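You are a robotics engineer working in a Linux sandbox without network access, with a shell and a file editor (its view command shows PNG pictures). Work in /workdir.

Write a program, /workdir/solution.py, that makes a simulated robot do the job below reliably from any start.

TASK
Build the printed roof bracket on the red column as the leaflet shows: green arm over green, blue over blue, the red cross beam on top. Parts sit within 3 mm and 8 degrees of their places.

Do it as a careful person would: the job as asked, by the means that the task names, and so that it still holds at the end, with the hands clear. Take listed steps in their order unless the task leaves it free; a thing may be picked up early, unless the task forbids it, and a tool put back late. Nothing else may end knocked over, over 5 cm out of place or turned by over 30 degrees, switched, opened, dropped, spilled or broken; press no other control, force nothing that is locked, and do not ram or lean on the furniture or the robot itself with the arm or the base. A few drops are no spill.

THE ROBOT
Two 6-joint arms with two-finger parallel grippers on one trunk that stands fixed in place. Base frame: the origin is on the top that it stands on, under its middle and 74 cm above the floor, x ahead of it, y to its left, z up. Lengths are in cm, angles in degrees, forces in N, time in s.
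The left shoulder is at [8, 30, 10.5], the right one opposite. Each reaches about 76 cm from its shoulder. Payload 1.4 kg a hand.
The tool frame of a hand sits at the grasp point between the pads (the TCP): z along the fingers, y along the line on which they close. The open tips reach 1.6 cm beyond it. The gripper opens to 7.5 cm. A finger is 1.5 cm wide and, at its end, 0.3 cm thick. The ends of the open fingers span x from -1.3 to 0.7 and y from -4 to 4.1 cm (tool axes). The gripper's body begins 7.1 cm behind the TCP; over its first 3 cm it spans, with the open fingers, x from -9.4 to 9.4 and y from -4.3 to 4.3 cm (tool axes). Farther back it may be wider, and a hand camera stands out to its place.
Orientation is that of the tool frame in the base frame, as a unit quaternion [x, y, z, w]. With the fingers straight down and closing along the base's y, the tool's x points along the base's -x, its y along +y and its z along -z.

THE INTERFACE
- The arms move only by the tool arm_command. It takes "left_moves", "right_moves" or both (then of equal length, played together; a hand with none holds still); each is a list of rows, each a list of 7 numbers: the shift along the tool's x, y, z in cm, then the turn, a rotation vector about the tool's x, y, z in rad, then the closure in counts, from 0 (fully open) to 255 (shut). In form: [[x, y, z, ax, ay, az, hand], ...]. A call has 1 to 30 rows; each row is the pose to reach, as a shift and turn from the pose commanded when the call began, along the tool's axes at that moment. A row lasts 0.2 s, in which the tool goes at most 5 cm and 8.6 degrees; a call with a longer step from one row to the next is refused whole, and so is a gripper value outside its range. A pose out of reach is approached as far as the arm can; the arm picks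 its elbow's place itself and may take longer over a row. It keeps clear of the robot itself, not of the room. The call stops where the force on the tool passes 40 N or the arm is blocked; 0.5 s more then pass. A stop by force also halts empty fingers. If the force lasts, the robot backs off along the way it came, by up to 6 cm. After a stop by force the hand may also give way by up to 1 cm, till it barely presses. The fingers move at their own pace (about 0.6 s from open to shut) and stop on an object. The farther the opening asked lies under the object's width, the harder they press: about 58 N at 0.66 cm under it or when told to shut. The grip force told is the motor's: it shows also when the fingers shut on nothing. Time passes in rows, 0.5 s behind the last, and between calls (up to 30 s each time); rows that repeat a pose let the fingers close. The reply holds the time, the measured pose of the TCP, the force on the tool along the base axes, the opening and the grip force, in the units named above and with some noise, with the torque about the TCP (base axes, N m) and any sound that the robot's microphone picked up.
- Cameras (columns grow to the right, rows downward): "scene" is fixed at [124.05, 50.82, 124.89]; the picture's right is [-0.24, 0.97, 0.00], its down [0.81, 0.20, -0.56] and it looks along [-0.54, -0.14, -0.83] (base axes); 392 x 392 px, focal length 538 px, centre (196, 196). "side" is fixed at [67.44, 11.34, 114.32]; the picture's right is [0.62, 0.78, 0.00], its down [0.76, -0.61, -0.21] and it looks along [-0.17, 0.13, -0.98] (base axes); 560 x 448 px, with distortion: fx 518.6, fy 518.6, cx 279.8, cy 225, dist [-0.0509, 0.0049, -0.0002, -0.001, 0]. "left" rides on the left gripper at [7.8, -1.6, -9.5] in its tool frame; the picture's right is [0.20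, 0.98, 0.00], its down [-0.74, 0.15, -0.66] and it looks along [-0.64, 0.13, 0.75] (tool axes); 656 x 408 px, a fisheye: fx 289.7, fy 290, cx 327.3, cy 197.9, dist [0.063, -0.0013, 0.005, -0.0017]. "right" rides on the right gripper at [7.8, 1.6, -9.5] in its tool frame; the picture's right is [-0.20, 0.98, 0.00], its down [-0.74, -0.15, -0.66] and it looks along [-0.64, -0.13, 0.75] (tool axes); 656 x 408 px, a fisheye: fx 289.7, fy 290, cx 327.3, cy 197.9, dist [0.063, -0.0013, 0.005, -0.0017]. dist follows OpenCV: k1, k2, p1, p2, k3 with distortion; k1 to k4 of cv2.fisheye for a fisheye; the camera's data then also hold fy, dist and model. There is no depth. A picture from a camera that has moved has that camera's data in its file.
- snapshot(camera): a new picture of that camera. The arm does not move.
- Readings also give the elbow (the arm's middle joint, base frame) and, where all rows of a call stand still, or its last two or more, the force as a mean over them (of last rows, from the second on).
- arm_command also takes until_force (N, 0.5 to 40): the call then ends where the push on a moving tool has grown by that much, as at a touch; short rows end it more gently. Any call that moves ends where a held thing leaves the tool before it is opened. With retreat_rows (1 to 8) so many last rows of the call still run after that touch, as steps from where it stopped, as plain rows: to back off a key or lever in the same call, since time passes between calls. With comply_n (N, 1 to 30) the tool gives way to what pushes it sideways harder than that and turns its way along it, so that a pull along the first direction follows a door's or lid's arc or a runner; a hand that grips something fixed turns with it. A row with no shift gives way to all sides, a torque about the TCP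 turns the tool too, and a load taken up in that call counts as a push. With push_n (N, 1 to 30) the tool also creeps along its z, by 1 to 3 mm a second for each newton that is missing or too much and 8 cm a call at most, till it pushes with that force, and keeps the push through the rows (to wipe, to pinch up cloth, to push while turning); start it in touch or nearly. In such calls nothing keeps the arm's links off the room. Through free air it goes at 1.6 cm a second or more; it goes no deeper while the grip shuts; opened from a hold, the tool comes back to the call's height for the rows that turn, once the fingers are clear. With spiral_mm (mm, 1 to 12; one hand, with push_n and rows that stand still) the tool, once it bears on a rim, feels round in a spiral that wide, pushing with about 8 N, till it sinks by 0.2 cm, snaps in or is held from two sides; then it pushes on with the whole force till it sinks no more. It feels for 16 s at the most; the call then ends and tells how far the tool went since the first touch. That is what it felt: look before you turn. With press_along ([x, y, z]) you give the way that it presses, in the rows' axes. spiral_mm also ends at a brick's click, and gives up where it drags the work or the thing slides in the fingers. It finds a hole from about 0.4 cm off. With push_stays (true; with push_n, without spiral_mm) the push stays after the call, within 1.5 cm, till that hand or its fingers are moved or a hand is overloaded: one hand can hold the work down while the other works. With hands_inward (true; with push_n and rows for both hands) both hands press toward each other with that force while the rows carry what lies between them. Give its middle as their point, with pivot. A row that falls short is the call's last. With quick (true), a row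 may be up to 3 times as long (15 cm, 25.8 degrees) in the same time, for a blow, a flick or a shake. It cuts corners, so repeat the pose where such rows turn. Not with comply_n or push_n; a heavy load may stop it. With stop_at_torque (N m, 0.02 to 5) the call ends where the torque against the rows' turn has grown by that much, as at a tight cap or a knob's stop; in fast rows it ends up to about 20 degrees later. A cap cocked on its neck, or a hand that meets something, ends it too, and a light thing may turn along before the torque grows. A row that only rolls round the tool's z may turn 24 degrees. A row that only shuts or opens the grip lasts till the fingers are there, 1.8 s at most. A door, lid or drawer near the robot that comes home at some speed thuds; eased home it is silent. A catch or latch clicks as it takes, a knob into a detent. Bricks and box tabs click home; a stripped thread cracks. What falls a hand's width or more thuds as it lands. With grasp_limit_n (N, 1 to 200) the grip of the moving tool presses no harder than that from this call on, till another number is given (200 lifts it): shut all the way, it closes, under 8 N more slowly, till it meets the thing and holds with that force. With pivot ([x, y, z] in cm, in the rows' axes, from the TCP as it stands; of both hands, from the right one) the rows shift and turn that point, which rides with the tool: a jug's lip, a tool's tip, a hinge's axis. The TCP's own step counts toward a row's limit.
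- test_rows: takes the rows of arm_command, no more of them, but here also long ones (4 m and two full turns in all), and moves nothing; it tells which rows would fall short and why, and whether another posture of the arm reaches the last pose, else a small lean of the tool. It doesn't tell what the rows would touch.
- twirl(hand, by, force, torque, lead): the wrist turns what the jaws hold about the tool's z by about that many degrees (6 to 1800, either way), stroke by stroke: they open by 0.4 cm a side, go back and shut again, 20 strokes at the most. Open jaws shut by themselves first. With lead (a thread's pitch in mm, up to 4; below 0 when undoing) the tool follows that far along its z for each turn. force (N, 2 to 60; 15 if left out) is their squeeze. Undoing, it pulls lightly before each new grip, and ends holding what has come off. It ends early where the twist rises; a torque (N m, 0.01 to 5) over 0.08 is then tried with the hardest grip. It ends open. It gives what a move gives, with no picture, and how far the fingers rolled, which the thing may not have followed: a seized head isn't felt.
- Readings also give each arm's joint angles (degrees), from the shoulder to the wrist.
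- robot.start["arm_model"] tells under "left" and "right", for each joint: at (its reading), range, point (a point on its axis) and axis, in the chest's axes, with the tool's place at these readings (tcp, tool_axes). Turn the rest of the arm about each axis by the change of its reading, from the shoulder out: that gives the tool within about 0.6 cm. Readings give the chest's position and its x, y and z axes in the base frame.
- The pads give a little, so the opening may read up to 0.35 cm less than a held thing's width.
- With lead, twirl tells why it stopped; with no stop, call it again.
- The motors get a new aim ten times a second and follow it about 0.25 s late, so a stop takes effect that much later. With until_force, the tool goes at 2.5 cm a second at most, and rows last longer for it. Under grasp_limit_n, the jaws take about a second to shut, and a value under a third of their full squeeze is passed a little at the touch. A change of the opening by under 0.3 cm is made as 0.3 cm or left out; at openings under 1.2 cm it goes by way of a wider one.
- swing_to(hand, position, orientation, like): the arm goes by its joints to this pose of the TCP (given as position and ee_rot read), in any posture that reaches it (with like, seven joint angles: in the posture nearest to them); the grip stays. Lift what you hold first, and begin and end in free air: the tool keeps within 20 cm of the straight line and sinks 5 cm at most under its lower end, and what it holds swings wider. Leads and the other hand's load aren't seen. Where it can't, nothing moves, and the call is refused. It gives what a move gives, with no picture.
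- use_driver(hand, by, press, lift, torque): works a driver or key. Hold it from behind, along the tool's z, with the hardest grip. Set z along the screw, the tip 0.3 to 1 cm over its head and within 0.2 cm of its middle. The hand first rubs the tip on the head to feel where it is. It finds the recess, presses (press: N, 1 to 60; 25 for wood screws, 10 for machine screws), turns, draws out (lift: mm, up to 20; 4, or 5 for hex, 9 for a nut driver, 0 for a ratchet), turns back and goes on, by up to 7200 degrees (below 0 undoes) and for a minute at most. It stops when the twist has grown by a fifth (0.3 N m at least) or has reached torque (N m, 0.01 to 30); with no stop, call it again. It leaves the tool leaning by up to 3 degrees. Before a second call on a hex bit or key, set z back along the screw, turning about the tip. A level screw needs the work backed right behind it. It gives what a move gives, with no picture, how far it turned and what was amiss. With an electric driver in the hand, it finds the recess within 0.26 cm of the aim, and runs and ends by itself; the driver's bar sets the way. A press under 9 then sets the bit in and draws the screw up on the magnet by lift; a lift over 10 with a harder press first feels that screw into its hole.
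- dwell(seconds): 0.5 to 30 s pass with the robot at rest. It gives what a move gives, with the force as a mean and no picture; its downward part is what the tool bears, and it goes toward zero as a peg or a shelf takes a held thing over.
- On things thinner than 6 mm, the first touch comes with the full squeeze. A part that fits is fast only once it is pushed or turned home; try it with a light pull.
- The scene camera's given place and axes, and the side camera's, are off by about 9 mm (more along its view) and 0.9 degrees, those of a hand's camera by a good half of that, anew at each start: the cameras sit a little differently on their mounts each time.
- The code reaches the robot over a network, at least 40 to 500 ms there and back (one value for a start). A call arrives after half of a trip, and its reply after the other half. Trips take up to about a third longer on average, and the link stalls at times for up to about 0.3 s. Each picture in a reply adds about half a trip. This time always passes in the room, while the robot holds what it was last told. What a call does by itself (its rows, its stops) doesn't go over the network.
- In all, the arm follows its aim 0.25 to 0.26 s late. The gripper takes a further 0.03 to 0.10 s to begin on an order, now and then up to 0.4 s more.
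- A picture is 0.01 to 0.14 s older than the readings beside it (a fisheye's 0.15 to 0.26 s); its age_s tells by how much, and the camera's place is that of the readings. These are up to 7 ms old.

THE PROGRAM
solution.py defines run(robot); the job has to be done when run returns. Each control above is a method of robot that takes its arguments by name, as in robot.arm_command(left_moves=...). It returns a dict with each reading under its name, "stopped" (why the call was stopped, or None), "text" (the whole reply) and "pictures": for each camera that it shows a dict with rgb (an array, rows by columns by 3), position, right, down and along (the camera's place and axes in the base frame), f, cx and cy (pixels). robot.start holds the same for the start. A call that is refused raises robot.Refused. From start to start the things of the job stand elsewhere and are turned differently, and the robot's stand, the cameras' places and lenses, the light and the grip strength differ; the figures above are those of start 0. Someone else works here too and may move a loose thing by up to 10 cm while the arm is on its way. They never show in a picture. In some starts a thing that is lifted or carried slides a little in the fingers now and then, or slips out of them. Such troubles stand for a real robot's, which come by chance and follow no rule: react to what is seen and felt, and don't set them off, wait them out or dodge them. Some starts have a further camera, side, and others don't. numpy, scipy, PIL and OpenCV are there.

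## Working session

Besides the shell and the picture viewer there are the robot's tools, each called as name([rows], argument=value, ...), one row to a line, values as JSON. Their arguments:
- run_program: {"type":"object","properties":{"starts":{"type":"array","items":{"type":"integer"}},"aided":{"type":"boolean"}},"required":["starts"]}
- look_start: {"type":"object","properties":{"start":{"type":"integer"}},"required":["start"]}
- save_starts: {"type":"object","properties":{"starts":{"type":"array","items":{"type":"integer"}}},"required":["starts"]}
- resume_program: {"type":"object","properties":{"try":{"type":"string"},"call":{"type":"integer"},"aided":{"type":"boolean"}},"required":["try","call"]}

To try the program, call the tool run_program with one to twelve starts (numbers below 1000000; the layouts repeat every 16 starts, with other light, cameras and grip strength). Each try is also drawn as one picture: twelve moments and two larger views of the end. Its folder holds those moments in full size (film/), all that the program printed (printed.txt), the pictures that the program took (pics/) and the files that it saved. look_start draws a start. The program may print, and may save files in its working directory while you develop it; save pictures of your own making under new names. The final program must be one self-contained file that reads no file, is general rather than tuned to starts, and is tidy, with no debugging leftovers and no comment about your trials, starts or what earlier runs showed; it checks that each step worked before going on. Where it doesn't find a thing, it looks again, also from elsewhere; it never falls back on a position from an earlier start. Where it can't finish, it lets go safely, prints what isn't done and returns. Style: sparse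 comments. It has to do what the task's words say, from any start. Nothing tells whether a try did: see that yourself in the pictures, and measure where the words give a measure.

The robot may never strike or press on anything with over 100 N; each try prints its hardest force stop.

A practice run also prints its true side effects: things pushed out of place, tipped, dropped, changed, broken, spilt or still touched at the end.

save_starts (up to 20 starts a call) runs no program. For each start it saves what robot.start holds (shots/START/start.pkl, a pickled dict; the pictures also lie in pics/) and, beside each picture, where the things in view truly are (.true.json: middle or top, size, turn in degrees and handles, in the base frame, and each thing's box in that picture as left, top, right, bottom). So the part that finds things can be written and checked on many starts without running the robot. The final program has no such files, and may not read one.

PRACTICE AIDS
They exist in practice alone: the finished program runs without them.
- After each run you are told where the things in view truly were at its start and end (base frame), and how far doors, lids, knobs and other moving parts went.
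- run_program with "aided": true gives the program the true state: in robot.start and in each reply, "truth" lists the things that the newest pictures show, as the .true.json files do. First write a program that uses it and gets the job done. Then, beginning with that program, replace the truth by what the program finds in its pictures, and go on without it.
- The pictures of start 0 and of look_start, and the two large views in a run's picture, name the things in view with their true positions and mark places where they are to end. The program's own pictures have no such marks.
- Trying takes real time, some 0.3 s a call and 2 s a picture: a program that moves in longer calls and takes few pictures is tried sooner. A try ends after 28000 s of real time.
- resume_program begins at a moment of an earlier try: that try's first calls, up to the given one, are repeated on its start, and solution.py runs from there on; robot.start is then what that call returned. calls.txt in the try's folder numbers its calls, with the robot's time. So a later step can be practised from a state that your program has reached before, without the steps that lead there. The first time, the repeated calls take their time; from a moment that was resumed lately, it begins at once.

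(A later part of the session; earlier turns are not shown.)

```bash
cd /workdir && cat s/c_scene.py
```

```text
# ---------------------------------------------------------------- what the robot knows

# Errors of the arm and its camera, estimated together with the poses of the parts.
STAND, OFFSETS, SAG, GRIP, DRIFT, MOUNT, BLUR = (slice(*s) for s in
                                                 ((0, 3), (3, 8), (8, 13), (13, 16), (16, 22), (22, 28), (28, 29)))
DOUBT = np.r_[1., np.array([1.5, 1.5, 2, 2, 3, 3, 3, 1, 1, 1, .7, .5]) * DEG, .25, .15, .25,
              [.1] * 3, [.15 * DEG] * 3, .35, .35, .7, [.35 * DEG] * 3, .2]
ERRORS = len(DOUBT)
Fit = namedtuple('Fit', 'errors poses cov expected matched bare')


def spread(T, shifts, turns):
    """The covariance of a pose whose doubts are given along the outer axes."""
    A = np.kron(np.eye(2), T[:3, :3].T)
    return A @ np.diag(np.r_[shifts, np.multiply(turns, DEG)] ** 2) @ A.T


def lying(T):
    return T, spread(T, (1.5, 1.5, .015), (.12, .12, 12))


def anyhow(T):
    return T, spread(T, (.5, .5, .5), (7, 7, 7))


class Part:
    def __init__(self, kind, T):
        self.kind, self.T, self.shapes = kind, T, SHAPES[kind]
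        self.place = None
        self.support = 0
        self.lead = 0
        self.tumbled = False

    def centre(self):
        return apply(self.T, self.shapes[0].centre[None])[0]

    def rivals(self):
        """Other poses in which the part would look much the same from afar."""
        if self.kind == 'block' and not self.tumbled:
            return [self.T @ QUARTER[1]]
        if not self.tumbled or self.kind in ('base', 'cross beam'):
            return []
        axes = self.T[:3, :2] if self.kind in ('block', 'cap') else self.T[:3, :1]
        level = axes[:, np.abs(axes[2]).argmin()]
        floor = apply(self.T, self.shapes[0].corners)[:, 2].min()
        frame = shift(*self.centre()[:2], floor) @ turn(Z, np.arctan2(level[1], level[0]))
        poses = [frame @ QUARTER[k] @ rest for i, rest in enumerate(rests(self.kind))
                 for k in range(0, 4 // FOLDS[self.kind] if i < 2 else 4, 2 if 'arm' in self.kind else 1)]
        return [T for T in poses if misfit(self.kind, T, self.T)[1] > 30 * DEG]


def symmetries(kind):
    turns = QUARTER[::4 // FOLDS[kind]]
    return turns + [S @ shift(z=2) @ DOWN for S in turns] if kind == 'cross beam' else turns


def nearest_twin(kind, T, near):
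    return max((T @ S for S in symmetries(kind)), key=lambda A: (A[:3, :3] * near[:3, :3]).sum())


def misfit(kind, T, goal):
    error = log(inv(goal) @ nearest_twin(kind, T, goal))
    return norm(error[:3]), norm(error[3:])


class Scene:
    """A Kalman filter over the arm's errors and the parts' poses, fed with outlines in the hand's pictures."""

    def __init__(self, hand, mount):
        self.hand, self.mount = hand, mount
        self.errors, self.cov = np.zeros(ERRORS), np.diag(DOUBT ** 2)
        self.parts, self.held = [], None
        self.leaflet, self.table = None, None
        self.dropped = set()
        self.last_q = None

    def stand(self, errors):
        foot = shift(*FOOT[self.hand][:2])
        return foot @ exp(np.r_[0, 0, errors[STAND], 0]) @ inv(foot)

    def bend(self, q, errors):
        return np.concatenate([0 * q[..., :1], errors[OFFSETS] + errors[SAG] * gravity_load(self.hand, q)], -1)

    def links(self, q, errors=None):
        errors = self.errors if errors is None else errors
        frames = [self.stand(errors) @ T for T in links(self.hand, q + self.bend(q, errors))]
        return frames[:3] + [frames[3] @ shift(*errors[GRIP]) @ exp(errors[DRIFT])]

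    def tool(self, q, errors=None):
        return self.links(q, errors)[3]

    def camera_mount(self, errors=None):
        return self.mount @ exp((self.errors if errors is None else errors)[MOUNT])

    def camera(self, q):
        return self.tool(q) @ self.camera_mount()

    def joints_for(self, T):
        """The readings at which the tool truly is at T, and how far they stay from the arm's limits."""
        errors = self.errors
        bent, excess = joints_for(self.hand, inv(self.stand(errors)) @ T @ inv(shift(*errors[GRIP]) @ exp(errors[DRIFT])))
        q = bent - self.bend(bent - self.bend(bent, errors), errors)
        slack = np.minimum(q - LOWEST, HIGHEST - q).min(-1)
        return q, np.minimum(np.minimum(slack, q[..., 2] - STRAIGHT - 3 * DEG), np.where(excess < 0, np.inf, -1))

    def sensitivity(self, q, errors):
        back = inv(self.tool(q, errors))
        return np.array([log(back @ self.tool(q, errors + 1e-5 * e)) for e in np.eye(ERRORS)]).T / 1e-5

    def uncertainty(self, q):
        J = self.sensitivity(q, self.errors)[:3]
        return np.sqrt(np.trace(J @ self.cov[:ERRORS, :ERRORS] @ J.T))

    def of_kind(self, kind):
        return [p for p in self.parts if p.kind == kind]

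    def loose(self):
        return [p for p in self.parts if p.place is None and p.kind != 'base' and p is not self.held]

    def slot(self, part):
        first = ERRORS + 6 * self.parts.index(part)
        return slice(first, first + 6)

    def reset(self, part, T, cov):
        if part not in self.parts:
            self.parts.append(part)
            self.cov = np.pad(self.cov, (0, 6))
        s = self.slot(part)
        self.cov[s], self.cov[:, s] = 0, 0
        part.T, self.cov[s, s] = T, cov

    def loosen(self, part, shifts, turns):
        s = self.slot(part)
        self.cov[s, s] += spread(part.T, shifts, turns)

    def forget(self, part):
        self.cov = np.delete(np.delete(self.cov, self.slot(part), 0), self.slot(part), 1)
        self.parts.remove(part)
        if part is self.held:
            self.held = None

    def wander(self, q):
        """The arm's remaining error is much the same in like postures, and new in others."""
        keep = 0. if self.last_q is None else np.exp(-norm(q - self.last_q) / (40 * DEG))
        self.errors[DRIFT] *= keep
        self.cov[DRIFT] *= keep
        self.cov[:, DRIFT] *= keep
        self.cov[DRIFT, DRIFT] += np.diag((1.03 - keep ** 2) * DOUBT[DRIFT] ** 2)
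        self.last_q = q

    def bodies(self, q, gap, errors=None, poses=None):
        """All that the camera may see, in its frame."""
        from_tool = inv(self.camera_mount(errors))
        from_table = from_tool @ inv(self.tool(q, errors))
        bodies = [Body(shape, (from_tool if p is self.held else from_table) @ (poses[p] if poses else p.T), p)
                  for p in self.parts for shape in p.shapes]
        bodies += [Body(shape, from_tool @ shift(y=side * gap / 2), 'finger') for side, shape in FINGERS.items()]
        bodies.append(Body(PALM, from_tool, None))
        return bodies if self.leaflet is None else bodies + [Body(LEAFLET, from_table @ self.leaflet, None)]

    def fit(self, view, q, gap, fresh, skip, earlier=None):
        """Fits the picture. Parts in `fresh` start from a pose and covariance of their own."""
        cov, means = self.cov.copy(), {p: p.T for p in self.parts}
        for part, (T, own) in fresh.items():
            s = self.slot(part)
            cov[s], cov[:, s] = 0, 0
            means[part], cov[s, s] = T, own
        prior, x, doubt = inv(cov), np.zeros(len(cov)), cov
        if earlier:
            x[:ERRORS] = earlier.errors - self.errors
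            doubt = cov.copy()
            doubt[:ERRORS], doubt[:, :ERRORS] = 0, 0
            doubt[:ERRORS, :ERRORS] = earlier.cov[:ERRORS, :ERRORS] + cov[:ERRORS, :ERRORS] / 25
            for part in set(earlier.poses).intersection(self.parts).difference(fresh):
                x[self.slot(part)] = log(inv(means[part]) @ earlier.poses[part])
        arm = np.zeros((6, len(x)))
        arm[:, :ERRORS] = adjoint(inv(self.camera_mount())) @ self.sensitivity(q, self.errors + x[:ERRORS])
        needed, widest = {}, np.inf
        for limit in (40, 20, 10, 5, 2.5, 2, 1.5):
            if limit > 2 * widest:
                continue
            errors = self.errors + x[:ERRORS]
            poses = {p: means[p] @ exp(x[self.slot(p)]) for p in self.parts}
            bodies = self.bodies(q, gap, errors, poses)
            which = [i for i, b in enumerate(bodies) if b.part is not None and b.part not in skip]
            edges, colours = view.outline(bodies, which) if which else (None, [])
            if not len(colours):
                return Fit(errors, poses, cov, {}, {}, {})
            P = edges.rays * edges.depths[:, None]
            pull = edges.normals * (view.f / edges.depths)[:, None]
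            J, reach, weight = np.zeros((len(P), len(x))), np.zeros(len(P)), np.zeros(len(P))
            for i in np.unique(edges.body):
                part, mine = bodies[i].part, edges.body == i
                moves = np.zeros_like(arm) if part == 'finger' or part is self.held else -arm
                moves[:, MOUNT] -= np.eye(6)
                if part != 'finger':
                    moves[:, self.slot(part)] = adjoint(bodies[i].T)
                rows = np.c_[pull[mine], np.cross(P[mine], pull[mine])]
                J[mine] = rows @ moves
                if i not in needed:
                    variance = ((rows @ (moves @ doubt @ moves.T)) * rows).sum(1).max()
                    needed[i] = np.clip(3 * np.sqrt(variance), 2.5, 14 if part in fresh and part is not self.held else 40)
                reach[mine] = min(limit, needed[i])
                weight[mine] = min(1, 40 / mine.sum())
            widest = max(needed.values())
            J[:, BLUR] = 1
            if reach.max() > 4:
                offset, found = view.rough_border(edges, colours, reach)
            else:
                offset, found = view.fine_border(edges, colours, reach.max())
            miss = errors[BLUR] - offset - J @ x
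            for _ in range(5):
                trust = found * weight / (1 + ((miss + J @ x) / np.maximum(.5, .3 * reach)) ** 2) / (reach / 3) ** 2
                information = prior + J.T @ (J * trust[:, None])
                x = -np.linalg.solve(information, J.T @ (trust * miss))
        good = found & (np.abs(miss + J @ x) < 1)
        wood = view.across(view.labels, edges, [-3.])[:, 0] == WOOD
        owners = [bodies[i].part for i in edges.body]
        counts = [{p: int(sum(f for o, f in zip(owners, flags) if o is p)) for p in set(owners)}
                  for flags in (np.ones(len(P)), good, wood)]
        return Fit(self.errors + x[:ERRORS], {p: means[p] @ exp(x[self.slot(p)]) for p in self.parts},
                   inv(information), *counts)

    def observe(self, view, q, gap, fresh=None, fingers=False, search=True):
        """Takes in a picture; returns for each part the share and number of its edge samples that fit."""
        self.wander(q)
        fresh, skip = dict(fresh or {}), set() if fingers else {'finger'}
        fit = self.fit(view, q, gap, fresh, skip)
        fit = self.follow_strays(view, q, gap, fit, fresh, skip)
        for _ in range(2 if search else 0):
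            new = self.find_new(view, q, gap, fit, skip)
            if not new:
                break
            fresh.update({p: lying(p.T) for p in new})
            fit = self.fit(view, q, gap, fresh, skip, fit)
            fit = self.weigh_rivals(view, q, gap, fit, fresh, skip)
            wrong = [p for p in new if share(fit, p) < .55 or fit.expected.get(p, 0) < 15]
            fresh.update({p: lying(fit.poses[p]) for p in new})
            doubles = [p for p in self.parts if p not in new and p is not self.held and p.place is None
                       and any(n.kind == p.kind and distance(fit.poses[n], fit.poses[p]) < 2 for n in new if n not in wrong)]
            for part in wrong + doubles:
                self.forget(part)
                fresh.pop(part, None)
            fit = self.fit(view, q, gap, fresh, skip, fit)
            if len(wrong) == len(new):
                break
        fit = self.weigh_rivals(view, q, gap, fit, fresh, skip)
        self.errors, self.cov = fit.errors, fit.cov
        for part in self.parts:
            part.T = fit.poses[part]
            part.support += fit.matched.get(part, 0)
        return {p: (0. if p in skip else share(fit, p), fit.expected.get(p, 99 * (p in skip))) for p in self.parts}

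    def follow_strays(self, view, q, gap, fit, fresh, skip):
        """Parts that don't fit may have shifted a little; else they are left out, or are gone."""
        strays = [p for p in self.parts if fit.expected.get(p, 0) >= 15 and share(fit, p) < .45]
        if not strays:
            return fit
        trial = {p: self.slid(p.T) if p is self.held else lying(p.T) if p.place is None else anyhow(p.T) for p in strays}
        other = self.fit(view, q, gap, {**fresh, **trial}, skip, fit)
        for part in strays:
            if share(other, part) > max(.6, share(fit, part) + .25) and other.expected[part] >= 25:
                fresh[part] = other.poses[part], trial[part][1]
            elif fit.bare[part] > .65 * fit.expected[part] and part is not self.held:
                self.forget(part)
                fresh.pop(part, None)
            else:
                skip.add(part)
        return self.fit(view, q, gap, fresh, skip, fit)

    @staticmethod
    def slid(T):
        return T, spread(T, (.6, .04, .6), (1, 10, 1))

    def find_new(self, view, q, gap, fit, skip):
        camera = self.tool(q, fit.errors) @ self.camera_mount(fit.errors)
        foot = FOOT[self.hand][:2]
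        bodies = [b for b in self.bodies(q, gap, fit.errors, fit.poses)
                  if b.part not in skip or b.part == 'finger' or b.part is self.held or b.part.place is not None]

        def in_reach(p):
            return norm(p[:2] - foot) < 86 and p[0] > -12

        top = TopView(view, camera, bodies, camera[:2, 3], min(70, 3 * camera[2, 3] + 10))
        new = [Part(kind, T) for kind, T in top.find(in_reach, self.dropped)]
        for part in new:
            part.tumbled = part.kind in self.dropped
            self.reset(part, *lying(part.T))
        return new

    def weigh_rivals(self, view, q, gap, fit, fresh, skip):
        """Keeps, of poses that look alike, the one that the most telling picture so far speaks for."""
        rivals = {p: [fit.poses[p] @ inv(p.T) @ T for T in p.rivals()] for p in self.loose()
                  if p.lead < 25 and fit.expected.get(p, 0) >= 15}
        results = {p: [(merit(fit, p), None)] for p in rivals if rivals[p]}
        for k in range(max(map(len, rivals.values()), default=0)):
            trial = {p: lying(poses[k]) for p, poses in rivals.items() if k < len(poses)}
            other = self.fit(view, q, gap, {**fresh, **trial}, skip, fit)
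            for part in trial:
                results[part].append((merit(other, part), other.poses[part]))
        changed = False
        for part, ranked in results.items():
            (best, T), (second, _) = sorted(ranked, key=lambda r: -r[0])[:2]
            if best - second > part.lead and best > 0:
                part.lead = best - second
                if T is not None:
                    fresh[part], changed = lying(T), True
        return self.fit(view, q, gap, fresh, skip, fit) if changed else fit


class Map:
    """The table top and the leaflet, from pictures taken all round."""
    CELL, HALF = .5, 170

    def __init__(self, scene, views):
        self.centre = FOOT[scene.hand][:2] + (15, 0)
        self.views = [(view, inv(scene.camera(q))) for view, q in views]
        wood = self.votes(0, lambda v: np.where(v.labels == WOOD, 1., -.6 * np.isin(v.labels, (GREY, OTHER))))
        top = wood > .1
        for part in scene.parts:
            corners = self.cells(apply(part.T, part.shapes[0].corners))
            top |= grow(cv2.fillConvexPoly(np.zeros(top.shape, np.uint8), cv2.convexHull(corners), 1), 6)
        inner = ~grow(grow(~grow(top, 2), 2), 4)
        _, index, stats, _ = cv2.connectedComponentsWithStats(inner.astype(np.uint8))
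        homes = [index[y, x] for p in scene.parts for x, y in self.cells(p.T[None, :3, 3]) if index[y, x]]
        self.room = cv2.distanceTransform(np.isin(index, homes).astype(np.uint8), cv2.DIST_L2, 5) * self.CELL

    def cells(self, points):
        return np.clip(np.round((points[..., :2] - self.centre) / self.CELL) + self.HALF, 0, 2 * self.HALF).astype(np.int32)

    def lookup(self, layer, points):
        cells = self.cells(points)
        return layer[cells[..., 1], cells[..., 0]]

    def votes(self, z, opinion):
        points, total, count = grid(self.centre, self.HALF, z, self.CELL), 0, 1
        for view, to_camera in self.views:
            P = apply(to_camera, points)
            seen = (view.sample(view.valid, P) > 0) & (view.sample(view.labels, P) != DARK)
            total, count = total + seen * view.sample(opinion(view).astype(np.float32), P), count + seen
        return total / count

    def find_leaflet(self):
        def paper(view):
            return np.where(view.white, 1., -1.5 * (view.labels == WOOD))

        along = np.r_[-20.5, np.arange(-18, 19, 4), 20.5, -21.5, 21.5, -24, 24]
        weights = np.r_[2, np.ones(10), 2, -2, -2, -1, -1]
        rows = [(apply(LEAFLET_LEAN, box(along, [0], [s])), weights) for s in (.8, 7, 14, 21, 28)]
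        rows += [(box(along[:12], [y], [0]), -np.ones(12)) for y in (-.6, -2)]
        layers = [self.votes(points[0, 2], paper) for points, _ in rows]
        best, score = shift(*self.centre), 0
        for span, step, sweep, angle in ((66, 2, 180, 6), (2.5, .5, 6, 1.5), (.6, .2, 1.5, .5)):
            moves, score = np.arange(-span, span + .01, step), -np.inf
            offsets = box(moves, moves, [0])[:, None]
            for T in best @ turn(Z, np.arange(-sweep, sweep + .01, angle) * DEG):
                total = sum(self.lookup(layer, apply(T, points) + offsets) @ w for layer, (points, w) in zip(layers, rows))
                if total.max() > score:
                    score, best = total.max(), shift(*offsets[total.argmax(), 0]) @ T
        return best, score


def share(fit, part):
    return fit.matched.get(part, 0) / max(1, fit.expected.get(part, 0))


def merit(fit, part):
    return 2 * fit.matched.get(part, 0) - fit.expected.get(part, 0)
```

```bash
cd /workdir && cat w/survey_run.py && cat w/load.py && cat w/v4.py && ls w && ls runs && cat shots/0/*left*.true.json | head -c 1500
```

```text
import pickle
def run(robot):
    p=robot.start['pictures']['scene'];v=View(p,white_balance(p))
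    f=TopView(v,camera_pose(p),[],(35,0),80).find(lambda p:min(norm(p[:2]-F[:2]) for F in FOOT.values())<82 and p[0]>-8)
    h='left' if np.median([T[1,3] for k,T in f])>0 else 'right'
    q=read_joints(robot.start,h);cmd=links(h,q)[3];L=[(robot.start,robot.start['pictures'][h])]
    def go(q1,grip=0):
        nonlocal q,cmd
        s=np.linspace(0,1,50)[:,None];T=links(h,q+(q1-q)*s)[3];d=log(inv(T[:-1])@T[1:])
        n=int(np.ceil(49*max(norm(d[:,:3],axis=1).max()/4.5,norm(d[:,3:],axis=1).max()/(8*DEG))))+1
        qs=q+(q1-q)*np.minimum(1,np.arange(1,n+2)/n)[:,None]
        for i in range(0,len(qs),30):
            T=links(h,qs[i:i+30])[3];r=robot.arm_command(**{h+'_moves':[[*map(float,x),grip] for x in log(inv(cmd)@T)]});cmd=T[-1]
            if r['stopped']: print('STOP',r['stopped'])
        q=q1;print((q1/DEG).round(),((read_joints(r,h)-q1)/DEG).round(2),[k for k in r if 'reach' in k]);return r
    side=1 if h=='left' else -1
    t=np.array([q[0]/DEG,-5,68,86,0,0])*DEG;go(t)
    t[0]=0;T=links(h,t)[3];robot.swing_to(hand=h,position=T[:3,3].tolist(),orientation=Rotation.from_matrix(T[:3,:3]).as_quat().tolist());q=t;cmd=T
    for i,(a,b) in enumerate([(0,0),(-30,0),(-55,-90),(-20,-90),(20,-90),(55,-90),(30,0),(55,90),(20,90),(-20,90),(-55,90)]):
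        r=go(np.array([a,-5,68,86,0,b])*DEG,190 if i==1 else 0);L.append((r,robot.snapshot(camera=h)['pictures'][h]))
    pickle.dump((h,L),open('log.pkl','wb'))
import sys,time,pickle,json,glob,os
import numpy as np
np.set_printoptions(precision=2,suppress=True,linewidth=190)
SRC=''.join(open(f).read() for f in sorted(glob.glob('/workdir/s/[a-y]_*.py')))
open('/workdir/w/sol.py','w').write(SRC)
sys.path.insert(0,'/workdir/w')
from sol import *
import sol
NAME={'cap block':'cap','bearing block':'block','column base':'base'}
def truth_of(s):
    out={}
    for f in glob.glob(f'/workdir/shots/{s%16}/pics/*.true.json')+glob.glob(f'/workdir/shots/{s%16+16}/pics/*.true.json'):
        for x in json.load(open(f))['things']: out[(x['name'],tuple(x['centre']))]=x
    return [(NAME.get(x['name'],x['name']),shift(*x['centre'][:2])@turn(Z,x['yaw']*DEG)) for x in out.values()]
def overlay(view,sc,q,gap,s=1.5,extra=[]):
    im=cv2.resize(np.clip(view.image,0,255).astype(np.uint8)[:,:,::-1],None,fx=s,fy=s,interpolation=cv2.INTER_CUBIC)
    b=sc.bodies(q,gap)+extra;e,c=view.outline(b,[i for i,x in enumerate(b) if x.part is not None])
    if len(c):
        off,ok=view.fine_border(e,c,1.5);ok&=np.abs(off)<1
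        for (x,y),k in zip(view.project(e.rays),ok): cv2.circle(im,(int((x+.5)*s*16-8),int((y+.5)*s*16-8)),12,(255,255,255) if k else (255,0,255),-1,cv2.LINE_AA,4)
    return im
def sheet(ims,cols,out='/workdir/w/a.png'):
    ims=list(ims)
    while len(ims)%cols: ims.append(np.zeros_like(ims[0]))
    cv2.imwrite(out,np.vstack([np.hstack(ims[i:i+cols]) for i in range(0,len(ims),cols)]))
def compare(sc,s):
    tr=[t for t in truth_of(s) if t[0]!='leaflet'];pairs=[]
    for p in sc.parts:
        c=[T for k,T in tr if k==p.kind];T=min(c,key=lambda T:distance(T,p.T));pairs.append((p,T))
    A=np.array([p.T[:2,3] for p,T in pairs]);B=np.array([T[:2,3] for p,T in pairs]);ok=norm(A-B,axis=1)<6
    a,b=A[ok]-A[ok].mean(0),B[ok]-B[ok].mean(0);th=np.arctan2((a[:,0]*b[:,1]-a[:,1]*b[:,0]).sum(),(a*b).sum())
    G=shift(*B[ok].mean(0))@turn(Z,th)@shift(*-A[ok].mean(0))
    return G,[(p.kind,*np.round(np.array(misfit(p.kind,G@p.T,T))/[1,DEG],1).tolist(),p.lead) for p,T in pairs]
from load import *
ims=[]
for s in map(int,sys.argv[1:]):
    h,L=pickle.load(open(f'../runs/011_start{s}/log.pkl','rb'));sc=pickle.load(open(f'sc{s}.pkl','rb'));gain=white_balance(L[1][1])
    t=time.time();m=Map(sc,[(View(p,gain),read_joints(r,h)) for r,p in L[1:]]);t1=time.time();T,score=m.find_leaflet()
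    G,c=compare(sc,s);tr=[T for k,T in truth_of(s) if k=='leaflet']
    print(s,round(t1-t,1),round(time.time()-t1,1),score,(log(inv(tr[0]@shift(y=-9.65))@G@T)/[1,1,1,DEG,DEG,DEG]) if tr else T[:2,3],log(G))
    im=np.dstack([m.votes(0,lambda v:v.image[...,k]) for k in(2,1,0)]).clip(0,255).astype(np.uint8);im=cv2.resize(im,None,fx=1.5,fy=1.5,interpolation=cv2.INTER_CUBIC)
    cv2.drawContours(im,[(c*1.5).astype(np.int32) for c in cv2.findContours((m.room>0).astype(np.uint8),1,1)[0]],-1,(255,255,255))
    cv2.polylines(im,[(m.cells(apply(T,box((-21,21),(0,19.3),[0])[[0,1,3,2]]))*1.5).astype(np.int32)],1,(0,0,255));ims.append(im[::-1])
    sc.leaflet=T;m.views=None;sc.table=m;pickle.dump(sc,open(f'sd{s}.pkl','wb'))
    if s in(0,11):
        i=4 if s==0 else 7;r,p=L[i];v=View(p,gain);P=apply(inv(sc.camera(read_joints(r,h))),grid(FOOT[h][:2]*[1,.6],255,0,.1));im=v.sample(v.image,P,True).clip(0,255).astype(np.uint8)[:,:,::-1].copy()
        for c in FOOT[h][:2],np.zeros(2):
            for rr in(4,8): cv2.circle(im,tuple(((c-FOOT[h][:2]*[1,.6])/.1+255).astype(int).tolist()),rr*10,(0,255,0))
        ims.append(cv2.resize(im,ims[0].shape[:2])[::-1])
sheet(ims,4)
a.png
b.png
ba.pkl
ba.py
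ba_out.pkl
cal0.pkl
cam.py
col.py
crop.py
dry.py
edge.py
fin.py
g1.py
geo.py
k0.pkl
kin.py
km.py
lib0.py
load.py
mos.py
mos_scene0.png
mos_scene1.png
mos_side0.png
mos_side1.png
ov.py
ov.txt
plot.py
plot0.png
plot1.png
s7.pkl
sc0.pkl
sc11.pkl
sc13.pkl
sc3.pkl
sc5.pkl
sc9.pkl
sd0.pkl
sd11.pkl
sd13.pkl
sd3.pkl
sd5.pkl
sd9.pkl
sol.py
survey_run.py
t1.py
t10.py
t2.py
t3.py
t4.py
t5.py
t6.py
t7.py
t8.py
t9.py
tile.py
v1.py
v2.py
v3.py
v4.py
002_start1
003_start0
004_start0
005_start0
006_start0
007_start0
008_start0
008_start1
009_start1
011_start0
011_start11
011_start13
011_start3
011_start5
011_start9cat: 'shots/0/*left*.true.json': No such file or directory
```

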